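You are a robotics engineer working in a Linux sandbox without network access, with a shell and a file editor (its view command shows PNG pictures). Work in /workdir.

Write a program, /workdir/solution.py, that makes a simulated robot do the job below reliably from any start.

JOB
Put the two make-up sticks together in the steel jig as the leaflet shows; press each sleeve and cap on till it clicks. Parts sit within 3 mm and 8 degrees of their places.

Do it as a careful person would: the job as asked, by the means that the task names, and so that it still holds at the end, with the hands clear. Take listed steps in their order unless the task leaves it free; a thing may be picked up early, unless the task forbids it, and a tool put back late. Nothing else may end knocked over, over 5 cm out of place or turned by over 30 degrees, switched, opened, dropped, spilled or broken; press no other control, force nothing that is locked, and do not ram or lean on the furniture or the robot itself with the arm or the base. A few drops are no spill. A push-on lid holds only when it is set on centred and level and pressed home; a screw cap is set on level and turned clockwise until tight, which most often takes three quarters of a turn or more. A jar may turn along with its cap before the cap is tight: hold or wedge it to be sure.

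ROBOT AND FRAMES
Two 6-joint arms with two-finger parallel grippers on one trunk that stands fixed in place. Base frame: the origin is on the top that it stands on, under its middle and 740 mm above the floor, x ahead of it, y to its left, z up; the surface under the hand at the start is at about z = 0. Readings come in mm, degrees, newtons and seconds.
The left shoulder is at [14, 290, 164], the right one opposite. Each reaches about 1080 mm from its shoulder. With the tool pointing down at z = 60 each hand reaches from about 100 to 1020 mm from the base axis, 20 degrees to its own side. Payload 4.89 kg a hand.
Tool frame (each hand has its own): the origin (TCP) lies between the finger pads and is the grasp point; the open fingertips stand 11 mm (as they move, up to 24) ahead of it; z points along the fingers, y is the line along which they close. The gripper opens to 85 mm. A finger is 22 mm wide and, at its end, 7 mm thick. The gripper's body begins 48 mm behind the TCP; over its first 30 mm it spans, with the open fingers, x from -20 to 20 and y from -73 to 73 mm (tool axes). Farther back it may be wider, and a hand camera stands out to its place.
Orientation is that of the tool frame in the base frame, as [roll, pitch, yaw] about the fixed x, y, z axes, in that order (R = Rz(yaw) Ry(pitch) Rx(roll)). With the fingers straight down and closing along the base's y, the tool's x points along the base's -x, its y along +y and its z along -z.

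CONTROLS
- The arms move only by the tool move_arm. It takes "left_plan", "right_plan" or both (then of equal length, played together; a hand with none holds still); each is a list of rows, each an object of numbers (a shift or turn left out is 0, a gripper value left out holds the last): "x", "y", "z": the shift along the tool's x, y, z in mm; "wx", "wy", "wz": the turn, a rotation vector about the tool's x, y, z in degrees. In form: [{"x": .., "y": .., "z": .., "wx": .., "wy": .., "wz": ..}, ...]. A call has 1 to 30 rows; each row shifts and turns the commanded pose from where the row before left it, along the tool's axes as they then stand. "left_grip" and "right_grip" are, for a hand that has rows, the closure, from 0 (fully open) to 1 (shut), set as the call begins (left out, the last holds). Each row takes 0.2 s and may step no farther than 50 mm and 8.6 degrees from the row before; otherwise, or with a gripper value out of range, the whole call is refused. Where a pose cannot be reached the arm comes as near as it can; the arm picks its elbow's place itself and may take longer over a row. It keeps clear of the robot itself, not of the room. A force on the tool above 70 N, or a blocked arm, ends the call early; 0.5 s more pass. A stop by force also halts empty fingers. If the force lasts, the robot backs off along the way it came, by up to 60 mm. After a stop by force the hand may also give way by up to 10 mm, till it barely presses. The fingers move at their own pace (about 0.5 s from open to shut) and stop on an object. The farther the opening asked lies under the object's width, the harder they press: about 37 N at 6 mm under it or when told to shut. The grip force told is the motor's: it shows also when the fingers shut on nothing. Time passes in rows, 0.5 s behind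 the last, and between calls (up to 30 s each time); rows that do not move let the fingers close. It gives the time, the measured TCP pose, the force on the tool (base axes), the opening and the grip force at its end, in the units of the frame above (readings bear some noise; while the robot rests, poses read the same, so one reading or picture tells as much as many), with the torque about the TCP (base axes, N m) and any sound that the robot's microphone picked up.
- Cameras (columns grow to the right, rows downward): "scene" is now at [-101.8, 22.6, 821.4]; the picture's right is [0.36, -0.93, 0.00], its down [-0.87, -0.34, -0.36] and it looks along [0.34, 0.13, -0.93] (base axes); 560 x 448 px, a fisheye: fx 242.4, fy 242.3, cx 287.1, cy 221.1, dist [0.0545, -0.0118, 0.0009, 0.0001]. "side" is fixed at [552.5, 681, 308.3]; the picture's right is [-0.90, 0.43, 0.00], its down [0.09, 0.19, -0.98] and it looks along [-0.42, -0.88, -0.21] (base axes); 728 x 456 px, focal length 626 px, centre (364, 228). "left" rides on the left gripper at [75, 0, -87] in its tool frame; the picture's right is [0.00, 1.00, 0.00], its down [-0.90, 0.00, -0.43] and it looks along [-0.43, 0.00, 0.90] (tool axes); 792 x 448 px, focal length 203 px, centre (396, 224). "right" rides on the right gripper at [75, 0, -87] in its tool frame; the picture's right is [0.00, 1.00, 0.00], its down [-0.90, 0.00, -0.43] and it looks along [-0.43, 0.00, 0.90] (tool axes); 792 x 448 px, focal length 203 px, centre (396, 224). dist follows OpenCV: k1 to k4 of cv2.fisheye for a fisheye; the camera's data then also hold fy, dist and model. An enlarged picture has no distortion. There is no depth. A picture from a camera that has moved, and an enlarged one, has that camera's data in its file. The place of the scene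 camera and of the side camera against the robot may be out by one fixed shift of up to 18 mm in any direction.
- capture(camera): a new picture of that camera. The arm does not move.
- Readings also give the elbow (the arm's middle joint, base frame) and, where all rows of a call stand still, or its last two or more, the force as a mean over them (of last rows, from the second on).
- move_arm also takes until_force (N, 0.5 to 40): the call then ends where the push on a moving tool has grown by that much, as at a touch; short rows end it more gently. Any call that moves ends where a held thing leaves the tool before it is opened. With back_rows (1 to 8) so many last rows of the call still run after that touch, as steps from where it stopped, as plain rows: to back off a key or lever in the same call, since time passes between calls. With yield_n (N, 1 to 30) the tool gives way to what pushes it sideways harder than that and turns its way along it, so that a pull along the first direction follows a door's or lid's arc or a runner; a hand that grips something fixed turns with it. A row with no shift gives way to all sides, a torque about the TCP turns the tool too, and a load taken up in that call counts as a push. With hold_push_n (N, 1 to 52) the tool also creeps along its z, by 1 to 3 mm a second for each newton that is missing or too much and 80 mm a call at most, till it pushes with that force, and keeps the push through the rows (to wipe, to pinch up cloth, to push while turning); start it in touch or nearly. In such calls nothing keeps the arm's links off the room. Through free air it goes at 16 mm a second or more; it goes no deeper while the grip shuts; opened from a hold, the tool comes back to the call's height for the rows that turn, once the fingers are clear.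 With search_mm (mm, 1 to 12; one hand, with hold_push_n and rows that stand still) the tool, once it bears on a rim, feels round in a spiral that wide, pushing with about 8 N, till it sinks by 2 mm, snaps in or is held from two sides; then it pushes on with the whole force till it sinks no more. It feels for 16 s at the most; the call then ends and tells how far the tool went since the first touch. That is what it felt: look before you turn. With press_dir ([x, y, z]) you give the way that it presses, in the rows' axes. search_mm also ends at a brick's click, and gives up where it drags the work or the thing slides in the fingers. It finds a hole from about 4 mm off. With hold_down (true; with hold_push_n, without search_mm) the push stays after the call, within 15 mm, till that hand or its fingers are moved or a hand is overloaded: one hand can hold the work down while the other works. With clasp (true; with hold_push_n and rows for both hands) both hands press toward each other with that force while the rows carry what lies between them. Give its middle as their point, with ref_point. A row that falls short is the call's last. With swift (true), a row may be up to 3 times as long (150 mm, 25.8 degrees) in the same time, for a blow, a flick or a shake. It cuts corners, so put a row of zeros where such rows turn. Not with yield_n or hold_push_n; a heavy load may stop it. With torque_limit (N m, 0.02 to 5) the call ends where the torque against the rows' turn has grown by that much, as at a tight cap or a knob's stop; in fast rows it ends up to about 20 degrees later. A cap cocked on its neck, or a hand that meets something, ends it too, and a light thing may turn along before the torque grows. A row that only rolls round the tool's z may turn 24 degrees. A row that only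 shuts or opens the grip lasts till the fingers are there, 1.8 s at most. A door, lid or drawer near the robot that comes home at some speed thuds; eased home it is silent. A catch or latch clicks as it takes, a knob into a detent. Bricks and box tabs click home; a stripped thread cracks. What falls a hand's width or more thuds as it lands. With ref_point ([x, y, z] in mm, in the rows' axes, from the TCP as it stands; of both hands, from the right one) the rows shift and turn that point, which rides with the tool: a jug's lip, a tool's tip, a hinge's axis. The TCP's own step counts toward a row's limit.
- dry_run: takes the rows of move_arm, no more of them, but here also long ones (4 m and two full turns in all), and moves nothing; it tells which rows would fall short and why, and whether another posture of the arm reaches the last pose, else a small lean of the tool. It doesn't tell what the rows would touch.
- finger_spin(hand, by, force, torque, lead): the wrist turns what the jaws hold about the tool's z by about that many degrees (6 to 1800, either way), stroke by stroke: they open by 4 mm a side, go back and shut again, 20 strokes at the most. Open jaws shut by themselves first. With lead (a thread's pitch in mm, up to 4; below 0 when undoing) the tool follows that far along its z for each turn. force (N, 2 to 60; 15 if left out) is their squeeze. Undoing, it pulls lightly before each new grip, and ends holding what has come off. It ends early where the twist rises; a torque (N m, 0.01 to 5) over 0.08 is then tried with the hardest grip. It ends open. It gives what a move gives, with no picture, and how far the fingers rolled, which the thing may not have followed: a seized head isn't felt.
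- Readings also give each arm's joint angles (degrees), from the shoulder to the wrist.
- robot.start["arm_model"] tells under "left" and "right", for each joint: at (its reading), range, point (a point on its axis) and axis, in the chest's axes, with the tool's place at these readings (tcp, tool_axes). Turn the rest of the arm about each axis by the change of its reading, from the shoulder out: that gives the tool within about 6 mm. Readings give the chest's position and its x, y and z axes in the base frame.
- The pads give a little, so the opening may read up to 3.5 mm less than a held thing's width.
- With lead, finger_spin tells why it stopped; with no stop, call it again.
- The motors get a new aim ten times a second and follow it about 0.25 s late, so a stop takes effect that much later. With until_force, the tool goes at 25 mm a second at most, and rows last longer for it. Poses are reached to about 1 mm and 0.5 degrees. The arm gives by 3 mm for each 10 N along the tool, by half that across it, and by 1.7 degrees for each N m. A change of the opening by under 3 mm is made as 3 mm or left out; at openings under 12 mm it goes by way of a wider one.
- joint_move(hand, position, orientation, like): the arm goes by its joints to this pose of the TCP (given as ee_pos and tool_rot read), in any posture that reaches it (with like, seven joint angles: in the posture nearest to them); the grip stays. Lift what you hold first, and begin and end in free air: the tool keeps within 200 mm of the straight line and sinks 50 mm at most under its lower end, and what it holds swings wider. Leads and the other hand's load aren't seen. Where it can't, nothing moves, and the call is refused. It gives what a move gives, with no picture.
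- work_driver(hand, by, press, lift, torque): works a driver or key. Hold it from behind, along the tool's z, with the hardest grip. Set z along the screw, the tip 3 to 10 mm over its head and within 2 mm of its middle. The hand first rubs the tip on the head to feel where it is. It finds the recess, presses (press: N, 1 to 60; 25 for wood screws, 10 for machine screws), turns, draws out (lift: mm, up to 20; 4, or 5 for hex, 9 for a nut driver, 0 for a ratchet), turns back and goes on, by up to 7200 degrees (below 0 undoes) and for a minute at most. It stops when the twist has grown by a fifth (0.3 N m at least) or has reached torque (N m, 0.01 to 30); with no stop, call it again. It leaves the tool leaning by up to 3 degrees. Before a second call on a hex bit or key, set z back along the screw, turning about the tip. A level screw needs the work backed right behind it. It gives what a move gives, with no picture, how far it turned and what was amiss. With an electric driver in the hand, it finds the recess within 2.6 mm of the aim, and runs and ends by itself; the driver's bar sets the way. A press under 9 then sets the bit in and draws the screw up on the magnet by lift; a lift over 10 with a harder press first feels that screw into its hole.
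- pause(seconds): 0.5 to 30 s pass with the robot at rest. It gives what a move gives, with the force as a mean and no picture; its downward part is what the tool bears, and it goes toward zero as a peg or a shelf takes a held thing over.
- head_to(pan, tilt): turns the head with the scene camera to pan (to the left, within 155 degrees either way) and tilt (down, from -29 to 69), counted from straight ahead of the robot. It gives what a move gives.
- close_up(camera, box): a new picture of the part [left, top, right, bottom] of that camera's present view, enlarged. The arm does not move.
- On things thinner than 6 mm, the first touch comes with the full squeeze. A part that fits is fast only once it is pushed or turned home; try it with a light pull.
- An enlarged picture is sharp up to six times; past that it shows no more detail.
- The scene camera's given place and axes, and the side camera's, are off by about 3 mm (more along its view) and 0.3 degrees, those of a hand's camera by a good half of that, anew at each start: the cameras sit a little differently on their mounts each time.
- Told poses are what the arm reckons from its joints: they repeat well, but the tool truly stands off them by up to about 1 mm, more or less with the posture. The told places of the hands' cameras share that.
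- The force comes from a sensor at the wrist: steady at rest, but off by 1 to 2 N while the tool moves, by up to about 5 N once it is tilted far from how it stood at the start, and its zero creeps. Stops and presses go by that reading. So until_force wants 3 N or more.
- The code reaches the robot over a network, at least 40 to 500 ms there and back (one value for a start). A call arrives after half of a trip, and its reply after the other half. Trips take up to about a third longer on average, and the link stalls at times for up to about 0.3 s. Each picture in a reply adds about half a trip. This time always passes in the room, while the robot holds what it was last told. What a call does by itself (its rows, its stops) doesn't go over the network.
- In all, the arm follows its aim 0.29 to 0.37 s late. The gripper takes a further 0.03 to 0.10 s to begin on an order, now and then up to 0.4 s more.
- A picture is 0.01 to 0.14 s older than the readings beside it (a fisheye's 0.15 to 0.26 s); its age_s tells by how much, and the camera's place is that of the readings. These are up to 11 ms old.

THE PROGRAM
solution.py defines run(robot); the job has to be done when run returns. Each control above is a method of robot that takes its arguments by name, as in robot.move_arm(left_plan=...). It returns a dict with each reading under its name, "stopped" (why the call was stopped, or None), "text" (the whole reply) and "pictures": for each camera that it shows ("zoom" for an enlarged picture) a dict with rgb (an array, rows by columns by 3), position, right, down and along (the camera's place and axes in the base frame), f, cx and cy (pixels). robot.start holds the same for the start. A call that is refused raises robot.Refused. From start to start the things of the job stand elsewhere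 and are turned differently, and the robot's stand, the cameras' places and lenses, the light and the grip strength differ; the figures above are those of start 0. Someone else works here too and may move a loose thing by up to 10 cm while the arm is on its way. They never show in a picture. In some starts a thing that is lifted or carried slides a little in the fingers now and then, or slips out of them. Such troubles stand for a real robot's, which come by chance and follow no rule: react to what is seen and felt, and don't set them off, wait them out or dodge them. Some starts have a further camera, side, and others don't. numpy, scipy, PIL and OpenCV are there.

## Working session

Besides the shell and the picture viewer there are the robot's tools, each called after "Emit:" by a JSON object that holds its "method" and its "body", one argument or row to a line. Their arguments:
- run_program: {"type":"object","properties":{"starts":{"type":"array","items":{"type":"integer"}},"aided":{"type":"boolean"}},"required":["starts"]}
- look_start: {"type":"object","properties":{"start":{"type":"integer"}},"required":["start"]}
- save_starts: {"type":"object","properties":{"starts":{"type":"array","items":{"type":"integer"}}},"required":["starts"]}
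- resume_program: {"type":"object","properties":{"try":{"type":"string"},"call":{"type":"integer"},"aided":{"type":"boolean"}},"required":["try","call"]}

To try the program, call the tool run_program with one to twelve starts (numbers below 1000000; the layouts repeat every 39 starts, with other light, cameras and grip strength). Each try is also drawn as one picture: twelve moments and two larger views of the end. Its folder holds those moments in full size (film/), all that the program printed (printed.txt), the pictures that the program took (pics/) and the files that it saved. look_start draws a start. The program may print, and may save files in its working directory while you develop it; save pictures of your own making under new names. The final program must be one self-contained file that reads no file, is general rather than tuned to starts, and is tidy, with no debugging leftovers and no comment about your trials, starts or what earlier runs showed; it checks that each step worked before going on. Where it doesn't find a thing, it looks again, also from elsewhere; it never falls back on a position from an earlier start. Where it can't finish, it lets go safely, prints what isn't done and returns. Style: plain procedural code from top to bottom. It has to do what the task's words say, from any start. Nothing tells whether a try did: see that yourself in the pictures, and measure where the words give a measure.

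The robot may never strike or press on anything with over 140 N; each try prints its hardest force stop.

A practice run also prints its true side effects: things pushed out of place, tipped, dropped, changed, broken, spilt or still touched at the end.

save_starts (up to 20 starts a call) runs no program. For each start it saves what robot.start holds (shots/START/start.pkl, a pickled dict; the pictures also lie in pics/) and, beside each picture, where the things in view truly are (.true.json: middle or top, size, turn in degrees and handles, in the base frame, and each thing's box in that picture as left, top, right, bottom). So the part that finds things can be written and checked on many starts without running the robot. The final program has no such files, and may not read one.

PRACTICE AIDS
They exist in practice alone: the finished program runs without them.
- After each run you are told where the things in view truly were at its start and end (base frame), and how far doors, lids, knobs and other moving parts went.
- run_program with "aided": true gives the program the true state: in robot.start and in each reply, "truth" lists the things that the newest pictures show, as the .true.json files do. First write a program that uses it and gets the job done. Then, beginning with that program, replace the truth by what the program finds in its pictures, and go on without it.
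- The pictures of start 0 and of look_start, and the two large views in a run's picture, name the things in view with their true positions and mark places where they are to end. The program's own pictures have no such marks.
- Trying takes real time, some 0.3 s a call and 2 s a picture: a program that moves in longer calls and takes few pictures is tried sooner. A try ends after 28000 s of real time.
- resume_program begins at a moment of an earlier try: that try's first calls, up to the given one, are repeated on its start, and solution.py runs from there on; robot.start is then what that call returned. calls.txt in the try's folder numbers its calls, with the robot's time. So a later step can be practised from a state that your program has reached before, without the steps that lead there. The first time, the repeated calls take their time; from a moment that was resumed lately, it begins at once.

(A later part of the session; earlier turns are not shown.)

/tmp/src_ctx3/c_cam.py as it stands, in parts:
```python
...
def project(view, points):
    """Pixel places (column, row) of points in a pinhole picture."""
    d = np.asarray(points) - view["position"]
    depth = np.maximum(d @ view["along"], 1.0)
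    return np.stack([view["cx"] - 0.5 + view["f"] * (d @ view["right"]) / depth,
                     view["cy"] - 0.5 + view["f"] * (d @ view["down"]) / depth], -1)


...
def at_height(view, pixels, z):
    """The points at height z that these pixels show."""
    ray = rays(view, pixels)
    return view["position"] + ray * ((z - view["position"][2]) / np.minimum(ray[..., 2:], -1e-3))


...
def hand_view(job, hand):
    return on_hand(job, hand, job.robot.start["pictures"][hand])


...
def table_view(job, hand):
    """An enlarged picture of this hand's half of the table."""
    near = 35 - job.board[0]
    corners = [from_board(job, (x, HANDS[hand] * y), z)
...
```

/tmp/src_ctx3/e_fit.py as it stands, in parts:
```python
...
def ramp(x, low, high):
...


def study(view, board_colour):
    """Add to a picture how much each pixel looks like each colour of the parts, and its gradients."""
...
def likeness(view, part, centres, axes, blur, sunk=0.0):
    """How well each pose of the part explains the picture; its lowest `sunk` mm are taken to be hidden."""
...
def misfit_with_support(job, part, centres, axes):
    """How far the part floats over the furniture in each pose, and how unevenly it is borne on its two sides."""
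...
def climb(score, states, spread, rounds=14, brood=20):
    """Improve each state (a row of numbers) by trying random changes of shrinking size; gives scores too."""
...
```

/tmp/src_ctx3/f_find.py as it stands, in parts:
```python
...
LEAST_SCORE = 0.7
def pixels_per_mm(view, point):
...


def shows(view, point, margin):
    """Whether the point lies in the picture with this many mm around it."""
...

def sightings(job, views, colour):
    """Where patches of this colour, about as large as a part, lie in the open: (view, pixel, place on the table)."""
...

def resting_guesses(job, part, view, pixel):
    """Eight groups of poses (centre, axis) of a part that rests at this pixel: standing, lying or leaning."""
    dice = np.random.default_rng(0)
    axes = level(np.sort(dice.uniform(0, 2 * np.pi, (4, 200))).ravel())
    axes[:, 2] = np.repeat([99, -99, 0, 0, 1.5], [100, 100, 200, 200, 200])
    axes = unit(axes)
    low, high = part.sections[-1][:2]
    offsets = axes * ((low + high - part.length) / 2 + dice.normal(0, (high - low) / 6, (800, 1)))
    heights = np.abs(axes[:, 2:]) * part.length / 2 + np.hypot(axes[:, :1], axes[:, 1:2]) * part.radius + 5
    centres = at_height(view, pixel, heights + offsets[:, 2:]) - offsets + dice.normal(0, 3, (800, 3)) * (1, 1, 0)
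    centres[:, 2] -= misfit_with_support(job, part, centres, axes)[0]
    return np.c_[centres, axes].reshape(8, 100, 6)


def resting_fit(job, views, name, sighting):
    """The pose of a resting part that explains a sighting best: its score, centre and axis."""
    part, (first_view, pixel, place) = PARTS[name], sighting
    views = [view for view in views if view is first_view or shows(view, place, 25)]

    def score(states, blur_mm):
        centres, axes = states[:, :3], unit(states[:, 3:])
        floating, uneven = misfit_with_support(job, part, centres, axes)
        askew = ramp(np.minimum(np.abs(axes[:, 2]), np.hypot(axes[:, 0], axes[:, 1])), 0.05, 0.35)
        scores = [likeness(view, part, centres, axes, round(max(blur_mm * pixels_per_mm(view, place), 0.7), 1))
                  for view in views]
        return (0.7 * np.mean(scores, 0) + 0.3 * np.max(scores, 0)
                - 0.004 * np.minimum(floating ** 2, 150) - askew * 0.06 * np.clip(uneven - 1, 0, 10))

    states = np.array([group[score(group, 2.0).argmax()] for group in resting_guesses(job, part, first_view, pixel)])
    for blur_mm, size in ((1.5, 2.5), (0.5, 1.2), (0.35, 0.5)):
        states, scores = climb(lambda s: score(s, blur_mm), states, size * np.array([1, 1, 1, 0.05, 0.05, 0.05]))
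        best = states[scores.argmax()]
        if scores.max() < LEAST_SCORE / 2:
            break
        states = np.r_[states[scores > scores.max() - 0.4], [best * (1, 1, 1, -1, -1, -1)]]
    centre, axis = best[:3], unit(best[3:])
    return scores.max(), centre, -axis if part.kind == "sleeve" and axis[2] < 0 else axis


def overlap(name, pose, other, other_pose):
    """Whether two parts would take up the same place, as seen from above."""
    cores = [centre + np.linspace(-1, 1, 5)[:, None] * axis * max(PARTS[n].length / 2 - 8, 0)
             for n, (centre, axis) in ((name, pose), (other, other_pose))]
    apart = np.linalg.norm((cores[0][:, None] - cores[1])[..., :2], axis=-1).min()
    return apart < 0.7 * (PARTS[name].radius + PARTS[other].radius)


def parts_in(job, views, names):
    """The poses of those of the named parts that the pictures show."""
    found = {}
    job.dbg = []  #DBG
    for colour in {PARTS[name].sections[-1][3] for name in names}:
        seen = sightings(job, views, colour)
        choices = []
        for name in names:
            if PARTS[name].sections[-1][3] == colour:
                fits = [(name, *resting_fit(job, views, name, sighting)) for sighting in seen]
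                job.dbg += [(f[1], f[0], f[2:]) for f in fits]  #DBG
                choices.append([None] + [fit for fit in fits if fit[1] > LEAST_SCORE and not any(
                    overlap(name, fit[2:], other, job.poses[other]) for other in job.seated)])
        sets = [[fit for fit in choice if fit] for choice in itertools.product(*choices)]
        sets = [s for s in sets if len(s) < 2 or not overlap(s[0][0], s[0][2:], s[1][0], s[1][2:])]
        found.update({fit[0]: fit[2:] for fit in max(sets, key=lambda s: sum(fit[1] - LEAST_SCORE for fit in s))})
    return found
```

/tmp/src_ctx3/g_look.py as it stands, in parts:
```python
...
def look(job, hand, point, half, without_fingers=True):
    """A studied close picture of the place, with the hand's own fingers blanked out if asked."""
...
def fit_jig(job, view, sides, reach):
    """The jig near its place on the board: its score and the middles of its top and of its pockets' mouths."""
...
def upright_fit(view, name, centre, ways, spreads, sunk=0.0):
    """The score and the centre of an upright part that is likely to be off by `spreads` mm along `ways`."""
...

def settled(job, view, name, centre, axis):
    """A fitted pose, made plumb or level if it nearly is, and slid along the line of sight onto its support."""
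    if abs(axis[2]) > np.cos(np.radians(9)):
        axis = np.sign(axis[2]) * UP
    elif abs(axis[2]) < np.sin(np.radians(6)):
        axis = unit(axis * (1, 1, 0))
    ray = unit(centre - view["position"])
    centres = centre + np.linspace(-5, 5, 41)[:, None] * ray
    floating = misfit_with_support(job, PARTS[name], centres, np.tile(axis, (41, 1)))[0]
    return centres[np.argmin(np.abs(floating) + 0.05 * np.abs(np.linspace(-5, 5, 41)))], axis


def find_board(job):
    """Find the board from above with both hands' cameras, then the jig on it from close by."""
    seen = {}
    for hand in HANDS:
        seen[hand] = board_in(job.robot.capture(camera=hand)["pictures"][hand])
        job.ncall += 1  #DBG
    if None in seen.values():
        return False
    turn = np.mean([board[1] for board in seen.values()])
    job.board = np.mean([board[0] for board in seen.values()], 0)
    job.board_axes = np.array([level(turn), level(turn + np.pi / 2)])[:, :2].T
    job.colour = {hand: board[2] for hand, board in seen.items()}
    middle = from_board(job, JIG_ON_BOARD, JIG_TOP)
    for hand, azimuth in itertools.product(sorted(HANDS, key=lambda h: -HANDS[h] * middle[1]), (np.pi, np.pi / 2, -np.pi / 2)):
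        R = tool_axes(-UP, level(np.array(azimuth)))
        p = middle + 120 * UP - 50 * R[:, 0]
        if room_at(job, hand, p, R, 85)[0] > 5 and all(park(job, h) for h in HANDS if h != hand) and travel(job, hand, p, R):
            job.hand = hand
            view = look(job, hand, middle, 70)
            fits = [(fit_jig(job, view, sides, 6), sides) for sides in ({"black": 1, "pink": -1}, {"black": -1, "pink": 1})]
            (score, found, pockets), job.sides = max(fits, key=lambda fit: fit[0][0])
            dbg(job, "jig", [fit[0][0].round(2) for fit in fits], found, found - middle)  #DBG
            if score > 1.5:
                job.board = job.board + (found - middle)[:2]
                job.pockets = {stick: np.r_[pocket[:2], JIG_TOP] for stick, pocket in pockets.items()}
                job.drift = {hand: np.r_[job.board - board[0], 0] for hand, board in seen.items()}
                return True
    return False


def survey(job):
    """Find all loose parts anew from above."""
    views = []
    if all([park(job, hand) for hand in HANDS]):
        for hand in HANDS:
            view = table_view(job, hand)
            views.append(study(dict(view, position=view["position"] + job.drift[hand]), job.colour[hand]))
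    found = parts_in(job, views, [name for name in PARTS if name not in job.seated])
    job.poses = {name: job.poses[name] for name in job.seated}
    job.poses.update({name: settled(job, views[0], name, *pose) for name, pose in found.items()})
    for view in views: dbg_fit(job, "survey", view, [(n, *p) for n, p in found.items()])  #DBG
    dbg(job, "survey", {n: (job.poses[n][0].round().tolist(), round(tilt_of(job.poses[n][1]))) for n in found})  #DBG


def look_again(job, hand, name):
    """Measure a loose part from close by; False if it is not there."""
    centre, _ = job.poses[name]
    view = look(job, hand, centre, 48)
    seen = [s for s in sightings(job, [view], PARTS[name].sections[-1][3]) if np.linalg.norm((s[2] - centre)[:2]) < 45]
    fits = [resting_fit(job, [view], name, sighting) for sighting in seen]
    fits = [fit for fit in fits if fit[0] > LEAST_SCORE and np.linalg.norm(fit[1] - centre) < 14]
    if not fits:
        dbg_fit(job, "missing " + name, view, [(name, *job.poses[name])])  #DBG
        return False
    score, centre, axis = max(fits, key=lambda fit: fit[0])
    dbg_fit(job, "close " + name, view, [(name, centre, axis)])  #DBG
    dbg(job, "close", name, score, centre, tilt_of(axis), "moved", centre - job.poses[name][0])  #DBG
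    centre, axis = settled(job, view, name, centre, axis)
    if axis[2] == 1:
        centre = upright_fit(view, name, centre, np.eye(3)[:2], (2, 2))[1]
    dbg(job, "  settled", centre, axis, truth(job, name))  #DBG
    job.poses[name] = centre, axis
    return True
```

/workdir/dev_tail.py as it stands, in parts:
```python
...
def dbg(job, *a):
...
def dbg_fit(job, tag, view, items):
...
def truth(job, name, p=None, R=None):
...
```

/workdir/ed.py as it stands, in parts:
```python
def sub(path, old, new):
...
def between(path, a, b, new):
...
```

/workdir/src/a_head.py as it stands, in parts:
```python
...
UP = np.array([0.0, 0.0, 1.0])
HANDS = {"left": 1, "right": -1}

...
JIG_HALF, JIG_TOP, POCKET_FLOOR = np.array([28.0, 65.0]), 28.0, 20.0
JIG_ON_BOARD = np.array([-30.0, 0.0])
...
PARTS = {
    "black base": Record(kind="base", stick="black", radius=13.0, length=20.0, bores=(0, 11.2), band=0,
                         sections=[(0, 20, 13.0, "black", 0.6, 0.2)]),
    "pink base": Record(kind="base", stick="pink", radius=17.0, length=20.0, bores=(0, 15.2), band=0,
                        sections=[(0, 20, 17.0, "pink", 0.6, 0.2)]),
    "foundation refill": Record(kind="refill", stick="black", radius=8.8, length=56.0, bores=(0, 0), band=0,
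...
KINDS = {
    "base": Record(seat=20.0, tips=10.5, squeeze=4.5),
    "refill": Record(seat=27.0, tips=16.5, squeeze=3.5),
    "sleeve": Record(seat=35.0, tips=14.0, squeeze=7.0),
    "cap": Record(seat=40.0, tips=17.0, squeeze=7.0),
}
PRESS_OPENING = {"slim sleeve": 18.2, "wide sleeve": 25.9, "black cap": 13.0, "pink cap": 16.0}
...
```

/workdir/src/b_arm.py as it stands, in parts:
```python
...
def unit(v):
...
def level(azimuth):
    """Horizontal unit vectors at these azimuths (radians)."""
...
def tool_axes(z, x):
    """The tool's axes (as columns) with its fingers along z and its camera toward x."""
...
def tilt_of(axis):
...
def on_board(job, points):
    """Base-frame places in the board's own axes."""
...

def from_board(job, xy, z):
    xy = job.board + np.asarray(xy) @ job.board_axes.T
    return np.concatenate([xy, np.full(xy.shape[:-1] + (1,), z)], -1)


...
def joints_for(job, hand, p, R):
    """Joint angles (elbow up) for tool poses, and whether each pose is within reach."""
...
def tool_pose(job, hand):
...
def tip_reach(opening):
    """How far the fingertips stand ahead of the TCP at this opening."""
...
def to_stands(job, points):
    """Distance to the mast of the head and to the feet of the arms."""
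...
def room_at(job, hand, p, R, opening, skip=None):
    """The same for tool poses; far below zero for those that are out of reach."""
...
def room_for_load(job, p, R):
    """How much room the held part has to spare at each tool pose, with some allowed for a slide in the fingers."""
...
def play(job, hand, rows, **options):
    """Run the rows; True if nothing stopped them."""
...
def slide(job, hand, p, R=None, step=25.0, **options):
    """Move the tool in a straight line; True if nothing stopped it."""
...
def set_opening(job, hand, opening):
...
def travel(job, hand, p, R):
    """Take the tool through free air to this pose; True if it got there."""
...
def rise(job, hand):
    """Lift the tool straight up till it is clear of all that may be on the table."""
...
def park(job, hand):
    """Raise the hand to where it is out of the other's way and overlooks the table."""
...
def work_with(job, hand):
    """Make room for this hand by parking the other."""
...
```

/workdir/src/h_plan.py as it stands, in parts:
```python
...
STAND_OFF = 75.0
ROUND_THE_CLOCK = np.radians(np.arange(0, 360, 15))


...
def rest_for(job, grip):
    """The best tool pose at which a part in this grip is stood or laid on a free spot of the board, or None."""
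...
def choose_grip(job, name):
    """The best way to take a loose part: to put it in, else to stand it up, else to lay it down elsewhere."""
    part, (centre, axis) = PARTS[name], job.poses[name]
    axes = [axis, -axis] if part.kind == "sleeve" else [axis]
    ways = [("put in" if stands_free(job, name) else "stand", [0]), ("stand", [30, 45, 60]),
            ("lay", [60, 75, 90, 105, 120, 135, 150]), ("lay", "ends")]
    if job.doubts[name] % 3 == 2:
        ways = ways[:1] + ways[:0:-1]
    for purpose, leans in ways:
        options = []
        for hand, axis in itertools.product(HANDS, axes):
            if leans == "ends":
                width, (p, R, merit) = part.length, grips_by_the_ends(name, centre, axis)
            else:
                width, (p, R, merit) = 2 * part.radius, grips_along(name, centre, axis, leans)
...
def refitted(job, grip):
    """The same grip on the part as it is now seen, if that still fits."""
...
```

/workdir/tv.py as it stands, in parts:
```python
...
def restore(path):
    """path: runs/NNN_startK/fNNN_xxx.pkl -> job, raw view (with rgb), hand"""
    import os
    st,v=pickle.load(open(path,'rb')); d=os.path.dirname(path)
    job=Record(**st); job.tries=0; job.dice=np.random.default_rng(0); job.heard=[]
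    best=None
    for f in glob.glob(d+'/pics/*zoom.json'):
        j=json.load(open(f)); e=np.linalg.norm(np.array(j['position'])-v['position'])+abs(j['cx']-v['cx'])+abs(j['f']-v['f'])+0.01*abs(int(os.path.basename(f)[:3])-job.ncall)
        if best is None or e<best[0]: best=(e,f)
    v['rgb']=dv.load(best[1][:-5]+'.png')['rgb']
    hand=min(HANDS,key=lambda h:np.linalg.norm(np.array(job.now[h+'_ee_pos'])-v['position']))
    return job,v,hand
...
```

```bash
cd /workdir && python3 - <<'E'
from ed import *
import re
s=open('src/h_plan.py').read().replace('job.doubts[name]','job.misses'); open('src/h_plan.py','w').write(s)
F='src/f_find.py'; G='src/g_look.py'
sub('src/a_head.py','''def from_board(job, xy, z):''','''def at_the_jig(job, points, reach):
    return np.all(np.abs(on_board(job, points) - JIG_ON_BOARD) < JIG_HALF + reach, -1)


def from_board(job, xy, z):''')
between(F,'def resting_guesses(','def overlap(','''def resting_guesses(job, part, view, pixel):
    """Eight groups of poses (centre, axis) of a part that rests at this pixel: standing, lying or leaning.

    At the jig it may be in a pocket or on a stick as well, so other heights are guessed there too.
    """
    dice = np.random.default_rng(0)
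    count = 400 if at_the_jig(job, at_height(view, pixel, 45.0), 35) else 100
    axes = level(np.sort(dice.uniform(0, 2 * np.pi, (4, 2 * count))).ravel())
    axes[:, 2] = np.repeat([99, -99, 0, 0, 1.5], count * np.array([1, 1, 2, 2, 2]))
    if count > 100:
        axes[4 * count:, 2] = dice.normal(0, 1.3, 4 * count)
    axes = unit(axes)
    low, high = part.sections[-1][:2]
    offsets = axes * ((low + high - part.length) / 2 + dice.normal(0, (high - low) / 6, (len(axes), 1)))
    heights = np.abs(axes[:, 2:]) * part.length / 2 + np.hypot(axes[:, :1], axes[:, 1:2]) * part.radius + 5
    if count > 100:
        heights += dice.triangular(-5, 12, 75, heights.shape)
    centres = at_height(view, pixel, heights + offsets[:, 2:]) - offsets + dice.normal(0, 3, axes.shape) * (1, 1, 0)
    centres[:, 2] -= misfit_with_support(job, part, centres, axes)[0] * ~at_the_jig(job, centres, part.radius)
    return np.c_[centres, axes].reshape(8, count, 6)


def resting_fit(job, views, name, sighting):
    """The pose of a resting part that explains a sighting best: its score, centre and axis."""
    part, (first_view, pixel, place) = PARTS[name], sighting
    views = [view for view in views if view is first_view or shows(view, place, 10)]
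    doubt = 0.5 if len(views) > 1 and pixels_per_mm(first_view, place) > 2.5 else 1.0

    def score(states, blur_mm):
        centres, axes = states[:, :3], unit(states[:, 3:])
        floating, uneven = misfit_with_support(job, part, centres, axes)
        askew = ramp(np.minimum(np.abs(axes[:, 2]), np.hypot(axes[:, 0], axes[:, 1])), 0.05, 0.35)
        unlikely = 0.004 * np.minimum(floating ** 2, 150) + askew * 0.06 * np.clip(uneven - 1, 0, 10)
        unlikely = np.where(at_the_jig(job, centres, part.radius) & (floating > -12), np.minimum(unlikely, 0.1), unlikely)
        scores = [likeness(view, part, centres, axes, round(max(blur_mm * pixels_per_mm(view, place), 0.7), 1))
                  for view in views]
        return 0.7 * np.mean(scores, 0) + 0.3 * np.max(scores, 0) - doubt * unlikely

    states = np.array([group[score(group, 2.0).argmax()] for group in resting_guesses(job, part, first_view, pixel)])
    for blur_mm, size in ((1.5, 2.5), (0.5, 1.2), (0.35, 0.5)):
        states, scores = climb(lambda s: score(s, blur_mm), states, size * np.array([1, 1, 1, 0.05, 0.05, 0.05]))
        best = states[scores.argmax()]
        if scores.max() < LEAST_SCORE / 2:
            break
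        states = np.r_[states[scores > scores.max() - 0.4], [best * (1, 1, 1, -1, -1, -1)]]
    centre, axis = best[:3], unit(best[3:])
    return scores.max(), centre, -axis if part.kind == "sleeve" and axis[2] < 0 else axis


''')
between(F,'def parts_in(',None,'''def colour_of(name):
    return PARTS[name].sections[-1][3]


def parts_of_colour(job, views, colour, seen):
    """The poses of the loose parts of this colour that explain these sightings best."""
    names = [name for name in PARTS if colour_of(name) == colour]
    taken = [job.poses[name][0] for name in names if name in job.seated]
    choices = []
    for name in names:
        if name not in job.seated:
            fits = [(name, *resting_fit(job, views, name, sighting)) for sighting in seen]
            job.dbg += [(f[1], f[0], f[2:]) for f in fits]  #DBG
            choices.append([None] + [fit for fit in fits if fit[1] > LEAST_SCORE
                                     and all(np.linalg.norm(fit[2] - centre) > 16 for centre in taken)])
    sets = [[fit for fit in choice if fit] for choice in itertools.product(*choices)]
    sets = [s for s in sets if len(s) < 2 or not overlap(s[0][0], s[0][2:], s[1][0], s[1][2:])]
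    return {fit[0]: fit[2:] for fit in max(sets, key=lambda s: sum(fit[1] - LEAST_SCORE for fit in s))}
''')
between(G,'def settled(','def find_board(','''def settled(job, view, name, centre, axis):
    """A fitted pose, made plumb or level if it nearly is, and slid along the line of sight onto a near support."""
    if abs(axis[2]) > np.cos(np.radians(7.5)):
        axis = np.sign(axis[2]) * UP
    elif abs(axis[2]) < np.sin(np.radians(5)):
        axis = unit(axis * (1, 1, 0))
    shifts = np.linspace(-6, 6, 49)
    centres = centre + shifts[:, None] * unit(centre - view["position"])
    floating = np.abs(misfit_with_support(job, PARTS[name], centres, np.tile(axis, (len(shifts), 1)))[0])
    best = np.argmin(floating + 0.05 * np.abs(shifts))
    return centres[best] if floating[best] < 0.5 and not at_the_jig(job, centre, PARTS[name].radius) else centre, axis


''')
sub(G,'all(park(job, h) for h in HANDS if h != hand) and travel(job, hand, p, R):\n            job.hand = hand\n','work_with(job, hand) and travel(job, hand, p, R):\n')
between(G,'def survey(',None,'''def survey(job):
    """Find all loose parts anew from above."""
    views = []
    for hand in HANDS:
        if park(job, hand):
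            view = table_view(job, hand)
            views.append(study(dict(view, position=view["position"] + job.drift[hand]), job.colour[hand]))
    job.poses = {name: job.poses[name] for name in job.seated}
    job.dbg = []  #DBG
    for colour in sorted({colour_of(name) for name in PARTS if name not in job.seated}):
        found = parts_of_colour(job, views, colour, sightings(job, views, colour))
        job.poses.update({name: settled(job, views[0], name, *pose) for name, pose in found.items()})
    for view in views: dbg_fit(job, "survey", view, [(n, *p) for n, p in job.poses.items() if n not in job.seated])  #DBG
    dbg(job, "survey", {n: (p[0].round().tolist(), round(tilt_of(p[1]))) for n, p in job.poses.items() if n not in job.seated})  #DBG


def look_twice(job, hand, place, axis, half):
    """Close pictures of a place from where the hand is and from a step aside, aslant to the axis if it can."""
    p, R = tool_pose(job, hand)
    views = [look(job, hand, place, half)]
    steps = 70 * level(ROUND_THE_CLOCK[::2]) @ R.T
    slant = np.degrees(np.arccos(np.abs(unit(views[0]["position"] + steps - place) @ axis)))
    for step in steps[np.argsort(np.abs(slant - 42))]:
        places = p + np.linspace(0.25, 1, 4)[:, None] * step
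        if step[2] > -25 and room_at(job, hand, places, [R] * 4, job.now[hand + "_width"]).min() > 4:
            if slide(job, hand, p + step, R):
                views.append(look(job, hand, place, half))
            slide(job, hand, p, R)
            break
    return views


def look_for(job, hand, name, place, axis, half):
    """Measure a loose part from close by; False if it is not within `half` mm of the place."""
    views = look_twice(job, hand, place, axis, half)
    seen = [(view, pixel, spot) for view, pixel, spot in sightings(job, views, colour_of(name))
            if np.linalg.norm(pixel - project(view, place)) < half * pixels_per_mm(view, place)]
    job.dbg = []  #DBG
    found = parts_of_colour(job, views, colour_of(name), seen)
    for k, view in enumerate(views): dbg_fit(job, "ab"[k] + " " + name, view, [(n, *p) for n, p in found.items()])  #DBG
    dbg(job, "close", name, [(n[:7], round(s, 2)) for s, n, _ in sorted(job.dbg, key=lambda f: -f[0])[:3]], *[(found[name][0], round(tilt_of(found[name][1]), 1)) for _ in [0] if name in found], truth(job, name))  #DBG
    job.poses.pop(name, None)
    for other, pose in found.items():
        centre, axis = settled(job, views[0], other, *pose)
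        if axis[2] == 1:
            centre = upright_fit(views[0], other, centre, np.eye(3)[:2], (2, 2))[1]
        job.poses[other] = centre, axis
    return name in found


def search(job, name, last_seen):
    """Look for a part from close by: where it was last, at the jig, then all over the table. True if it is found."""
    grid = [from_board(job, (x, y), 20.0) for x in range(110, -int(job.board[0]) - 80, -150) for y in range(-480, 481, 160)]
    grid.sort(key=lambda place: np.linalg.norm(place - last_seen))
    for place in [last_seen * (1, 1, 0) + 20 * UP, from_board(job, JIG_ON_BOARD, 45.0)] + grid:
        hands = sorted(HANDS, key=lambda hand: -HANDS[hand] * place[1])
        for hand, azimuth in itertools.product(hands, np.radians([180, 120, -120, 60, -60, 0])):
            R = tool_axes(-UP, level(azimuth))
            p = place + 170 * UP - 15 * R[:, 0]
            if room_at(job, hand, p, R, 85)[0] > 5 and work_with(job, hand) and rise(job, hand):
                set_opening(job, hand, 85)
                if travel(job, hand, p, R):
                    if look_for(job, hand, name, place, UP, 105):
                        return True
                    break
    return False
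''')
sub('src/h_plan.py','ROUND_THE_CLOCK = np.radians(np.arange(0, 360, 15))\n','')
sub('src/a_head.py','HANDS = {','ROUND_THE_CLOCK = np.radians(np.arange(0, 360, 15))\nHANDS = {')
E
cat > src/i_work.py <<'E'


# ---------------------------------------------------------------- handling a part

GIVE = np.array([0.15, 0.15, 0.3])  # mm for each newton, along the tool's axes


def force_on(job, hand):
    return np.array(job.now[hand + "_ft_force"], float)


def ease(job, hand, free_force):
    """Take back the push that the tool has gained since it was free."""
    for _ in range(3):
        p, R = tool_pose(job, hand)
        push = force_on(job, hand) - free_force
        if np.linalg.norm(push) < 4:
            return
        slide(job, hand, p + R @ (GIVE * (push @ R)), step=4)


def feel_toward(job, hand, p, R, step, force):
    """Move the tool toward this pose till it bears on something, then ease off; True if nothing was in the way."""
    free_force = force_on(job, hand)
    free = slide(job, hand, p, R, step=step, until_force=force)
    if not free:
        ease(job, hand, free_force)
    return free


def holding(job, grip):
    return abs(job.now[grip.hand + "_width"] - grip.width) < 1.6


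def squeeze(job, grip):
    """Close the fingers on the part; True if it is between them."""
    set_opening(job, grip.hand, grip.width - KINDS[PARTS[grip.name].kind].squeeze)
    play(job, grip.hand, [{}])
    return holding(job, grip)


def clear_above(job, p, R):
    """The lowest place straight above this tool pose at which the held part is clear of everything."""
    places = p + np.arange(15, 120, 5)[:, None] * UP
    return places[np.argmax(np.minimum(room_for_load(job, places, R), 5))]


def lift(job, grip):
    """Lift the held part clear; True if it came free and is still held."""
    p, R = tool_pose(job, grip.hand)
    return feel_toward(job, grip.hand, clear_above(job, p, R), R, 5, 9) and holding(job, grip)


def let_go(job, grip):
    """Open the fingers and draw them back clear of the part."""
    set_opening(job, grip.hand, grip.width + grip.spare)
    job.held = None
    p, R = tool_pose(job, grip.hand)
    slide(job, grip.hand, p - STAND_OFF * R[:, 2], step=15)
    rise(job, grip.hand)


def take(job, grip):
    """Close the fingers on the part and lift it; True if it is in the hand."""
    hand = grip.hand
    set_opening(job, hand, grip.width + grip.spare)
    if slide(job, hand, grip.p - 50 * grip.R[:, 2], grip.R):
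        feel_toward(job, hand, grip.p, grip.R, 5, 6)
    p, R = tool_pose(job, hand)
    dbg(job, "take", grip.name, grip.purpose, hand, "short", np.linalg.norm(p - grip.p), "spare", grip.spare, "w", grip.width, "z", grip.R[:, 2], "x", grip.R[:, 0])  #DBG
    if np.linalg.norm(p - grip.p) > 4 or not squeeze(job, grip):
        dbg(job, "FAIL take", grip.name, job.now[hand + "_width"])  #DBG
        let_go(job, grip)
        return False
    grip.centre = ((grip.p + grip.R @ grip.centre - p) @ R) * (1, 0, 1)
    job.held = grip
    del job.poses[grip.name]
    return lift(job, grip)


def set_down(job, grip):
    """Stand or lay the held part on a free spot of the board; True if it is there."""
    rest = rest_for(job, grip)
    if rest is None or not travel(job, grip.hand, clear_above(job, *rest), rest[1]):
        return False
    p, R = rest
    feel_toward(job, grip.hand, p - 8 * UP, R, 1.5, 4)
    dbg(job, "set down", grip.name, "at", p + R @ grip.centre, "off", tool_pose(job, grip.hand)[0] - p)  #DBG
    if not holding(job, grip):
        return False
    job.poses[grip.name] = p + R @ grip.centre, UP if grip.purpose != "lay" else unit((R @ grip.axis) * (1, 1, 0))
    grip.spare = 16
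    let_go(job, grip)
    return True


def empty_the_hand(job):
    """Lower whatever is still held till it bears on something, away from the jig if the hand can get there."""
    grip = job.held
    if grip and holding(job, grip):
        dbg(job, "FAIL still holding", grip.name)  #DBG
        if not (lift(job, grip) and set_down(job, grip)) and holding(job, grip):
            feel_toward(job, grip.hand, tool_pose(job, grip.hand)[0] * (1, 1, 0), None, 3, 5)
            let_go(job, grip)
    job.held = None
    rise(job, job.hand)


# ---------------------------------------------------------------- putting a part in


def stack_of(job, stick):
    return [name for name in job.seated if PARTS[name].stick == stick]


def top_of(job, stick):
    """The height of the highest thing at this stick's pocket."""
    return max([JIG_TOP] + [KINDS[PARTS[name].kind].seat + PARTS[name].length for name in stack_of(job, stick)])


def tool_height(name, foot):
    """The height of the TCP when the part is held for putting in with its foot at this height."""
    part = PARTS[name]
    return foot + KINDS[part.kind].tips + tip_reach(2 * part.radius)


def look_at_stack(job, hand, stick):
    """Where the newest part of this stick stands, or its empty pocket; None if it is not seen there."""
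    pocket, below = job.pockets[stick], stack_of(job, stick)
    if below:
        under, centre = PARTS[below[-1]], job.poses[below[-1]][0]
        view = look(job, hand, centre + 5 * UP, 38)
        sunk = (JIG_TOP if under.kind == "base" else KINDS["cap"].seat) - KINDS[under.kind].seat
        score, seat = upright_fit(view, below[-1], centre, np.eye(3)[:2], (4, 4), sunk)
        dbg_fit(job, "stack " + below[-1], view, [(below[-1], seat, UP)])  #DBG
    else:
        score, _, pockets = fit_jig(job, look(job, hand, pocket, 45), job.sides, 2)
        seat = at_height(hand_view(job, hand), project(hand_view(job, hand), pockets[stick]), JIG_TOP)
    dbg(job, "stack", below[-1:], hand, score, (seat - pocket)[:2], [truth(job, n) for n in below[-1:]])  #DBG
    return np.r_[seat[:2], top_of(job, stick)] if score > LEAST_SCORE else None


def unseat(job, stick):
    """Count the newest part of this stick as loose again, unless it has clicked on."""
    for name in stack_of(job, stick)[-1:]:
        if PARTS[name].kind in ("base", "refill"):
            dbg(job, "FAIL not seen in place", name)  #DBG
            job.seated.remove(name)
            del job.poses[name]


def aim_at_seat(job, hand, name):
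    """Measure where the part is to go, with the empty hand turned as it will be when it brings the part.

    Seat and part are then seen along much the same rays, so that the camera's errors cancel.
    Gives the seat's place and the tool's axes, or None.
    """
    part = PARTS[name]
    pocket, top = job.pockets[part.stick], top_of(job, part.stick)
    inward = unit(from_board(job, JIG_ON_BOARD, JIG_TOP) - pocket)
    heights = (top + STAND_OFF + 30, top + STAND_OFF, tool_height(name, top), tool_height(name, KINDS[part.kind].seat))
    places = np.array([(*pocket[:2], z) for z in heights])
    looks = 0
    for turn in np.radians([0, 180, 30, -30, 150, -150, 60, -60, 120, -120, 90, -90]):
        R = tool_axes(-UP, Rotation.from_rotvec(turn * UP).apply(inward))
        if looks < 3 and room_at(job, hand, places, [R] * 4, 2 * part.radius + 16).min() > 2:
            set_opening(job, hand, 70)
            if rise(job, hand) and travel(job, hand, places[0], R) and slide(job, hand, places[1], R):
                seat, looks = look_at_stack(job, hand, part.stick), looks + 1
                if seat is not None and rise(job, hand):
                    return seat, R
    if looks:
        unseat(job, part.stick)
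    return None


def foot_in_hand(job, grip):
    """Where the foot of the upright part is in the tool's frame, after any slide between the pads; None if askew."""
    part, (p, R) = PARTS[grip.name], tool_pose(job, grip.hand)
    centre = p + R @ grip.centre
    view = look(job, grip.hand, centre - 4 * UP, part.length / 2 + 14, without_fingers=False)
    score, centre = upright_fit(view, grip.name, centre, R.T, (1.5, 1.5, 12))
    dbg_fit(job, "held " + grip.name, view, [(grip.name, centre, UP)])  #DBG
    dbg(job, "held", grip.name, score, "shift", (centre - p) @ R - grip.centre, "true", truth(job, grip.name, p, R), "grip", grip.centre)  #DBG
    return (centre - part.length / 2 * UP - p) @ R if score > 0.55 else None


def clicked(job):
    return any("snap" in line for line in job.heard)


def lower_in(job, grip, at_rim, R):
    """Lower the held part from where its foot is level with the rim to its seat; gives how much is still to go."""
    hand, part = grip.hand, PARTS[grip.name]
    goal = at_rim - (top_of(job, part.stick) - KINDS[part.kind].seat) * UP
    if slide(job, hand, at_rim - 5 * UP, R, step=1.0, until_force=4):
        slide(job, hand, goal - 5 * UP, R, step=1.5, until_force=6)
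    dbg(job, "  down", tool_pose(job, hand)[0] - goal, "rim at", (at_rim - goal)[2])  #DBG
    if tool_pose(job, hand)[0][2] - goal[2] > 3.5 and holding(job, grip) and not clicked(job):
        play(job, hand, [{}, {}], hold_push_n=10, search_mm=3)
        dbg(job, "  search", tool_pose(job, hand)[0] - goal)  #DBG
    return tool_pose(job, hand)[0][2] - goal[2]


def press(job, hand, pushes, free_force):
    """Push harder and harder till there is a click, then ease off; True if there was one."""
    for push in pushes:
        if not clicked(job):
            z = tool_pose(job, hand)[0]  #DBG
            play(job, hand, [{}] * 6, hold_push_n=push)
            dbg(job, "  press", push, "moved", tool_pose(job, hand)[0] - z, "F", force_on(job, hand) - free_force, "w", job.now[hand + "_width"])  #DBG
    ease(job, hand, free_force)
    return clicked(job)


def press_from_above(job, grip, free_force):
    """Let go of the sleeve or cap and press it on with the fingertips; takes it again if it does not click."""
    hand, part = grip.hand, PARTS[grip.name]
    p, R = tool_pose(job, hand)
    opening = PRESS_OPENING[grip.name]
    on_top = np.r_[(p + grip.centre[0] * R[:, 0])[:2], KINDS[part.kind].seat + part.length + tip_reach(opening)]
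    for turn in (R, R @ Rotation.from_euler("z", 35, degrees=True).as_matrix()):
        if not clicked(job) and room_at(job, hand, on_top + 12 * UP, turn, 2 * part.radius + 16)[0] > 0:
            set_opening(job, hand, 2 * part.radius + 16)
            slide(job, hand, on_top + 4 * UP, turn, step=15)
            set_opening(job, hand, opening)
            touched = not slide(job, hand, on_top - 6 * UP, turn, step=1.0, until_force=5)
            dbg(job, "  tips on top", tool_pose(job, hand)[0] - on_top, "w", job.now[hand + "_width"])  #DBG
            if touched:
                press(job, hand, (22, 32, 42, 52), free_force)
            set_opening(job, hand, 2 * part.radius + 16)
    if not clicked(job):
        slide(job, hand, np.r_[p[:2], tool_height(grip.name, KINDS[part.kind].seat + 1)], R, step=5, until_force=6)
        squeeze(job, grip)
    return clicked(job)


def put_in(job, grip, seat, R):
    """Bring the held part to its seat and put it in; True if it sits there."""
    hand, name, part = grip.hand, grip.name, PARTS[grip.name]
    above = clear_above(job, seat + part.length / 2 * UP - R @ grip.centre, R)
    foot = foot_in_hand(job, grip) if travel(job, hand, above, R) else None
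    if foot is None or not feel_toward(job, hand, seat - R @ foot + 6 * UP, R, 5, 8):
        return False
    job.heard, free_force = [], force_on(job, hand)
    done = lower_in(job, grip, seat - R @ foot, R) < 4 and holding(job, grip)
    if part.kind in ("sleeve", "cap"):
        done = clicked(job) or (done and (press(job, hand, [20], free_force) or press_from_above(job, grip, free_force)))
    ease(job, hand, free_force)
    dbg(job, "put in" if done else "FAIL put in", name)  #DBG
    if not done:
        return False
    job.seated.append(name)
    job.poses[name] = np.r_[job.pockets[part.stick][:2], KINDS[part.kind].seat + part.length / 2], UP
    grip.spare = 16
    let_go(job, grip)
    return True


def come_close(job, name):
    """Choose a grip, go near and look again till the grip fits what is seen there; gives the grip or None."""
    grip = choose_grip(job, name)
    for _ in range(5):
        if grip is None or not work_with(job, grip.hand):
            dbg(job, "FAIL no grip or no park", name, grip is None, job.poses[name])  #DBG
            return None
        hand, (centre, axis) = grip.hand, job.poses[name]
        if grip.purpose == "put in" and not job.seats.get(hand):
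            job.seats[hand] = aim_at_seat(job, hand, name)
            if job.seats[hand] is None:
                dbg(job, "FAIL no seat", name)  #DBG
                return None
        set_opening(job, hand, max(60, grip.width + grip.spare))
        if not (rise(job, hand) and travel(job, hand, grip.p - STAND_OFF * grip.R[:, 2], grip.R)):
            return None
        if not look_for(job, hand, name, centre, axis, 50):
            dbg(job, "FAIL not there", name)  #DBG
            if not search(job, name, centre):
                return None
            grip = choose_grip(job, name)
            continue
        near, grip = grip, refitted(job, grip)
        if grip and np.linalg.norm(grip.p - near.p) < 12:
            return grip
        grip = grip or choose_grip(job, name)
    dbg(job, "FAIL grip does not settle", name)  #DBG
    return None


def fetch_and_put_in(job, name):
    """One go at a part, from wherever it lies to its seat; True if it is seated."""
    job.seats = {}
    for _ in range(4):
        job.last_seen = job.poses[name][0]
        grip = come_close(job, name)
        job.misses += 1
        if grip is None or not take(job, grip):
            return False
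        job.misses = 0
        if grip.purpose == "put in":
            for _ in range(2):
                if put_in(job, grip, *job.seats[grip.hand]):
                    return True
                if not (holding(job, grip) and lift(job, grip)):
                    return False
            job.seats = {}
        if not set_down(job, grip):
            return False
    return False


def assemble(job):
    """Put in the parts in the leaflet's order, looking at the whole table anew after anything has gone wrong."""
    survey(job)
    failures = dict.fromkeys(PARTS, 0)
    while len(job.seated) < len(PARTS):
        name = next(name for name in PARTS if name not in job.seated)
        if name not in job.poses and not search(job, name, job.last_seen):
            print("The", name, "was not found.")
            return
        if not fetch_and_put_in(job, name):
            dbg(job, "RETRY", name)  #DBG
            empty_the_hand(job)
            job.last_seen = tool_pose(job, job.hand)[0]
            failures[name] += 1
            if failures[name] > 14 or job.misses > 6:
                print("The", name, "could not be put in.")
                return
            survey(job)


def run(robot):
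    start = robot.start
    job = Record(robot=robot, now=start, heard=[], poses={}, seated=[], held=None, hand="left", misses=0,
                 last_seen=np.array([300.0, 0, 0]), board=np.array([300.0, 0.0]), board_axes=np.eye(2),
                 dice=np.random.default_rng(0),
                 shoulder={hand: np.add(start["chest position"], start["arm_model"][hand]["point"][0]) for hand in HANDS})
    for hand in HANDS:
        slide(job, hand, np.r_[tool_pose(job, hand)[0][:2], 400.0], step=40)
    if all([park(job, hand) for hand in HANDS]) and find_board(job):
        assemble(job)
    else:
        print("The jig was not found.")
    if len(job.seated) < len(PARTS):
        print("Not done:", ", ".join(name for name in PARTS if name not in job.seated))
    for hand in HANDS:
        park(job, hand)
E
./build.sh && sed -i 's/job=Record(\*\*st); job.tries=0;/job=Record(**st); job.misses=0; job.held=None; job.dbg=[];/' tv.py && cat t6.py | head -30
```

```text
from tv import *
ims=[]
for s in (4,12,21,36):
    log,T,B,job,files=dataset(f'runs/010_start{s}'); job.seated=[]
    views=[]
    for h,f in zip(HANDS,files):
        v=dv.load(f); v['position'][:2]+=job.board-B[h][0]; views.append(study(v,B[h][2]))
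    t=time.time(); P=parts_in(job,views,list(PARTS)); print(s,len(job.dbg),'fits',round(time.time()-t,1),'s')
    for n in PARTS:
        c=np.array(T[n]['centre']); good=[round(f[0],2).item() for f in job.dbg if f[1]==n and np.linalg.norm(f[2][0]-c)<12]; bad=max([f[0] for f in job.dbg if f[1]==n and np.linalg.norm(f[2][0]-c)>=12],default=0)
        print(f'  {n:18s}',(P[n][0]-c).round(0) if n in P else None,round(tilt_of(P[n][1])) if n in P else '',T[n]['tilt'],good,round(bad,2))
    for v in views:
        img=v['rgb'].copy()
        for n in P: draw(img,v,n,*P[n])
        ims.append(img)
mont(ims,'pics/m.png',2)Traceback (most recent call last):
  File "<stdin>", line 5, in <module>
  File "/workdir/ed.py", line 3, in sub
    s=open(path).read(); assert s.count(old)==1,(path,old,s.count(old)); open(path,'w').write(s.replace(old,new))
                                ^^^^^^^^^^^^^^^
AssertionError: ('/workdir/src/a_head.py', 'def from_board(job, xy, z):', 0)
```

```bash
cd /workdir && ls -t /tmp/bash_jobs.*/ | head -3; ls /tmp/bash_jobs.*/$(ls -t /tmp/bash_jobs.*/ | sed -n 2p); grep -c job.misses src/h_plan.py
```

```text
c139b36d6987
c139b36d6987
2
```

```bash
cd /workdir && python3 - <<'E'
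from ed import *
F='src/f_find.py'; G='src/g_look.py'
sub('src/b_arm.py','''def from_board(job, xy, z):''','''def at_the_jig(job, points, reach):
    return np.all(np.abs(on_board(job, points) - JIG_ON_BOARD) < JIG_HALF + reach, -1)


def from_board(job, xy, z):''')
between(F,'def resting_guesses(','def overlap(','''def resting_guesses(job, part, view, pixel):
    """Eight groups of poses (centre, axis) of a part that rests at this pixel: standing, lying or leaning.

    At the jig it may be in a pocket or on a stick as well, so other heights are guessed there too.
    """
    dice = np.random.default_rng(0)
    on_jig = at_the_jig(job, at_height(view, pixel, 45.0), 35)
    count = 400 if on_jig else 100
    axes = level(np.sort(dice.uniform(0, 2 * np.pi, (4, 2 * count))).ravel())
    axes[:, 2] = np.repeat([99, -99, 0, 0, 1.5], count * np.array([1, 1, 2, 2, 2]))
    axes[4 * count:, 2] += on_jig * dice.normal(0, 0.8, 4 * count)
    axes = unit(axes)
    low, high = part.sections[-1][:2]
    offsets = axes * ((low + high - part.length) / 2 + dice.normal(0, (high - low) / 6, (len(axes), 1)))
    heights = np.abs(axes[:, 2:]) * part.length / 2 + np.hypot(axes[:, :1], axes[:, 1:2]) * part.radius + 5
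    heights += on_jig * dice.triangular(-5, 12, 75, heights.shape)
    centres = at_height(view, pixel, heights + offsets[:, 2:]) - offsets + dice.normal(0, 3, axes.shape) * (1, 1, 0)
    centres[:, 2] -= misfit_with_support(job, part, centres, axes)[0] * ~at_the_jig(job, centres, part.radius)
    return np.c_[centres, axes].reshape(8, count, 6)


def resting_fit(job, views, name, sighting):
    """The pose of a resting part that explains a sighting best: its score, centre and axis."""
    part, (first_view, pixel, place) = PARTS[name], sighting
    views = [view for view in views if view is first_view or shows(view, place, 10)]
    weight = 0.5 if len(views) > 1 and pixels_per_mm(first_view, place) > 2.5 else 1.0

    def score(states, blur_mm):
        centres, axes = states[:, :3], unit(states[:, 3:])
        floating, uneven = misfit_with_support(job, part, centres, axes)
        askew = ramp(np.minimum(np.abs(axes[:, 2]), np.hypot(axes[:, 0], axes[:, 1])), 0.05, 0.35)
        unlikely = 0.004 * np.minimum(floating ** 2, 150) + askew * 0.06 * np.clip(uneven - 1, 0, 10)
        unlikely = np.where(at_the_jig(job, centres, part.radius) & (floating > -12), np.minimum(unlikely, 0.1), unlikely)
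        scores = [likeness(view, part, centres, axes, round(max(blur_mm * pixels_per_mm(view, place), 0.7), 1))
                  for view in views]
        return 0.7 * np.mean(scores, 0) + 0.3 * np.max(scores, 0) - weight * unlikely

    states = np.array([group[score(group, 2.0).argmax()] for group in resting_guesses(job, part, first_view, pixel)])
    for blur_mm, size in ((1.5, 2.5), (0.5, 1.2), (0.35, 0.5)):
        states, scores = climb(lambda s: score(s, blur_mm), states, size * np.array([1, 1, 1, 0.05, 0.05, 0.05]))
        best = states[scores.argmax()]
        if scores.max() < LEAST_SCORE / 2:
            break
        states = np.r_[states[scores > scores.max() - 0.4], [best * (1, 1, 1, -1, -1, -1)]]
    centre, axis = best[:3], unit(best[3:])
    return scores.max(), centre, -axis if part.kind == "sleeve" and axis[2] < 0 else axis


''')
between(F,'def parts_in(',None,'''def colour_of(name):
    return PARTS[name].sections[-1][3]


def parts_of_colour(job, views, colour, seen):
    """The poses of the loose parts of this colour that explain these sightings best."""
    names = [name for name in PARTS if colour_of(name) == colour]
    taken = [job.poses[name][0] for name in names if name in job.seated]
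    choices = []
    for name in names:
        if name not in job.seated:
            fits = [(name, *resting_fit(job, views, name, sighting)) for sighting in seen]
            job.dbg += [(f[1], f[0], f[2:]) for f in fits]  #DBG
            choices.append([None] + [fit for fit in fits if fit[1] > LEAST_SCORE
                                     and all(np.linalg.norm(fit[2] - centre) > 16 for centre in taken)])
    sets = [[fit for fit in choice if fit] for choice in itertools.product(*choices)]
    sets = [s for s in sets if len(s) < 2 or not overlap(s[0][0], s[0][2:], s[1][0], s[1][2:])]
    return {fit[0]: fit[2:] for fit in max(sets, key=lambda s: sum(fit[1] - LEAST_SCORE for fit in s))}
''')
between(G,'def settled(','def find_board(','''def settled(job, view, name, centre, axis):
    """A fitted pose, made plumb or level if it nearly is, and slid along the line of sight onto a near support."""
    if abs(axis[2]) > np.cos(np.radians(7.5)):
        axis = np.sign(axis[2]) * UP
    elif abs(axis[2]) < np.sin(np.radians(5)):
        axis = unit(axis * (1, 1, 0))
    shifts = np.linspace(-6, 6, 49)
    centres = centre + shifts[:, None] * unit(centre - view["position"])
    floating = np.abs(misfit_with_support(job, PARTS[name], centres, np.tile(axis, (len(shifts), 1)))[0])
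    best = np.argmin(floating + 0.05 * np.abs(shifts))
    return centres[best] if floating[best] < 0.5 and not at_the_jig(job, centre, PARTS[name].radius) else centre, axis


''')
sub(G,'all(park(job, h) for h in HANDS if h != hand) and travel(job, hand, p, R):\n            job.hand = hand\n','work_with(job, hand) and travel(job, hand, p, R):\n')
between(G,'def survey(',None,'''def survey(job):
    """Find all loose parts anew from above."""
    views = []
    for hand in HANDS:
        if park(job, hand):
            view = table_view(job, hand)
            views.append(study(dict(view, position=view["position"] + job.drift[hand]), job.colour[hand]))
    job.poses = {name: job.poses[name] for name in job.seated}
    job.dbg = []  #DBG
    for colour in sorted({colour_of(name) for name in PARTS if name not in job.seated}):
        found = parts_of_colour(job, views, colour, sightings(job, views, colour))
        job.poses.update({name: settled(job, views[0], name, *pose) for name, pose in found.items()})
    for view in views: dbg_fit(job, "survey", view, [(n, *p) for n, p in job.poses.items() if n not in job.seated])  #DBG
    dbg(job, "survey", {n: (p[0].round().tolist(), round(tilt_of(p[1]))) for n, p in job.poses.items() if n not in job.seated})  #DBG


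def look_twice(job, hand, place, axis, half):
    """Close pictures of a place from where the hand is and from a step aside, aslant to the axis if it can."""
    p, R = tool_pose(job, hand)
    views = [look(job, hand, place, half)]
    steps = 70 * level(ROUND_THE_CLOCK[::2]) @ R.T
    slant = np.degrees(np.arccos(np.abs(unit(views[0]["position"] + steps - place) @ axis)))
    for step in steps[np.argsort(np.abs(slant - 42))]:
        places = p + np.linspace(0.25, 1, 4)[:, None] * step
        if step[2] > -25 and room_at(job, hand, places, [R] * 4, job.now[hand + "_width"]).min() > 4:
            if slide(job, hand, p + step, R):
                views.append(look(job, hand, place, half))
            slide(job, hand, p, R)
            break
    return views


def look_for(job, hand, name, place, axis, half):
    """Measure a loose part from close by; False if it is not within `half` mm of the place."""
    views = look_twice(job, hand, place, axis, half)
    seen = [(view, pixel, spot) for view, pixel, spot in sightings(job, views, colour_of(name))
            if np.linalg.norm(pixel - project(view, place)) < half * pixels_per_mm(view, place)]
    job.dbg = []  #DBG
    found = parts_of_colour(job, views, colour_of(name), seen)
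    for k, view in enumerate(views): dbg_fit(job, "ab"[k] + " " + name, view, [(n, *p) for n, p in found.items()])  #DBG
    dbg(job, "close", name, [(n[:7], round(s, 2)) for s, n, _ in sorted(job.dbg, key=lambda f: -f[0])[:3]], *[(found[name][0], round(tilt_of(found[name][1]), 1)) for _ in [0] if name in found], truth(job, name))  #DBG
    job.poses.pop(name, None)
    for other, pose in found.items():
        centre, axis = settled(job, views[0], other, *pose)
        if axis[2] == 1:
            centre = upright_fit(views[0], other, centre, np.eye(3)[:2], (2, 2))[1]
        job.poses[other] = centre, axis
    return name in found


def search(job, name, last_seen):
    """Look for a part from close by: where it was last, at the jig, then all over the table. True if it is found."""
    grid = [from_board(job, (x, y), 20.0) for x in range(110, -int(job.board[0]) - 80, -150) for y in range(-480, 481, 160)]
    grid.sort(key=lambda place: np.linalg.norm(place - last_seen))
    for place in [last_seen * (1, 1, 0) + 20 * UP, from_board(job, JIG_ON_BOARD, 45.0)] + grid:
        hands = sorted(HANDS, key=lambda hand: -HANDS[hand] * place[1])
        for hand, azimuth in itertools.product(hands, np.radians([180, 120, -120, 60, -60, 0])):
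            R = tool_axes(-UP, level(azimuth))
            p = place + 170 * UP - 15 * R[:, 0]
            if room_at(job, hand, p, R, 85)[0] > 5 and work_with(job, hand) and rise(job, hand):
                set_opening(job, hand, 85)
                if travel(job, hand, p, R):
                    if look_for(job, hand, name, place, UP, 105):
                        return True
                    break
    return False
''')
sub('src/h_plan.py','ROUND_THE_CLOCK = np.radians(np.arange(0, 360, 15))\n','')
sub('src/a_head.py','HANDS = {','ROUND_THE_CLOCK = np.radians(np.arange(0, 360, 15))\nHANDS = {')
E
./build.sh && cat > t12.py <<'E'
# coverage of choose_grip for random resting poses
from tv import *
import sys
job,v,hand=restore('runs/013_start8/f006_close_black_base.pkl')
print(job.board, job.pockets)
def setup(job,bx,by):
    d=np.array([bx,by])-job.board; job.board=job.board+d
    job.pockets={k:p+np.r_[d,0] for k,p in job.pockets.items()}
    for h in HANDS:
        p,R=np.array([380.0,236.0*HANDS[h],600.0]),tool_axes(-UP,[-1.0,0,0])
        q=np.degrees(joints_for(job,h,p,R)[0]); job.now[h+'_joint angles']=list(np.insert(q,2,0)); job.now[h+'_ee_pos']=list(p); job.now[h+'_tool_rot']=[180,0,180]; job.now[h+'_width']=60
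def rand_pose(job,rng,name,span=(200,330)):
    part=PARTS[name]
    while True:
        xy=rng.uniform(-1,1,2)*span
        axis=level(np.array(rng.uniform(0,6.28))) if rng.random()<0.7 else UP*rng.choice([1,-1])
        c=from_board(job,xy,60.0)
        for _ in range(6): c=c-UP*misfit_with_support(job,part,c[None],axis[None])[0][0]
        fl,un=misfit_with_support(job,part,c[None],axis[None])
        if un[0]<0.5 and to_stands(job,c)>part.radius+12 and xy[0]<170: return c,axis,xy
if __name__=='__main__':
    rng=np.random.default_rng(int(sys.argv[1])); import collections; C=collections.Counter(); t=time.time()
    for k in range(120):
        setup(job,rng.choice([216,266,316]),rng.uniform(-105,95))
        name=list(PARTS)[rng.integers(8)]
        c,axis,xy=rand_pose(job,rng,name); job.poses={name:(c,axis)}; job.seated=[]
        g=choose_grip(job,name)
        C[(g.purpose+(' ends' if abs(g.axis[1])>.9 else '')) if g else None]+=1
        if g is None: print(name,'base',c.round(),'board',xy.round(),axis.round(1))
    print(C,(time.time()-t)/120)
E
python3 t12.py 1
```

```text
[265.82 -54.16] {'black': array([235.68, -21.29,  28.  ]), 'pink': array([235.95, -87.29,  28.  ])}
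foundation refill base [ 345. -315.   42.] board [  28. -225.] [-0. -0. -1.]
slim sleeve base [ 470. -225.   11.] board [ 153. -193.] [ 0.2 -1.   0. ]
black base base [377. 167.  10.] board [162. 239.] [0. 0. 1.]
pink base base [195. -36.  18.] board [-122. -121.] [-0. -0. -1.]
Counter({'stand': 57, 'lay': 49, 'put in': 8, None: 4, 'lay ends': 2}) 0.7509046773115794
```

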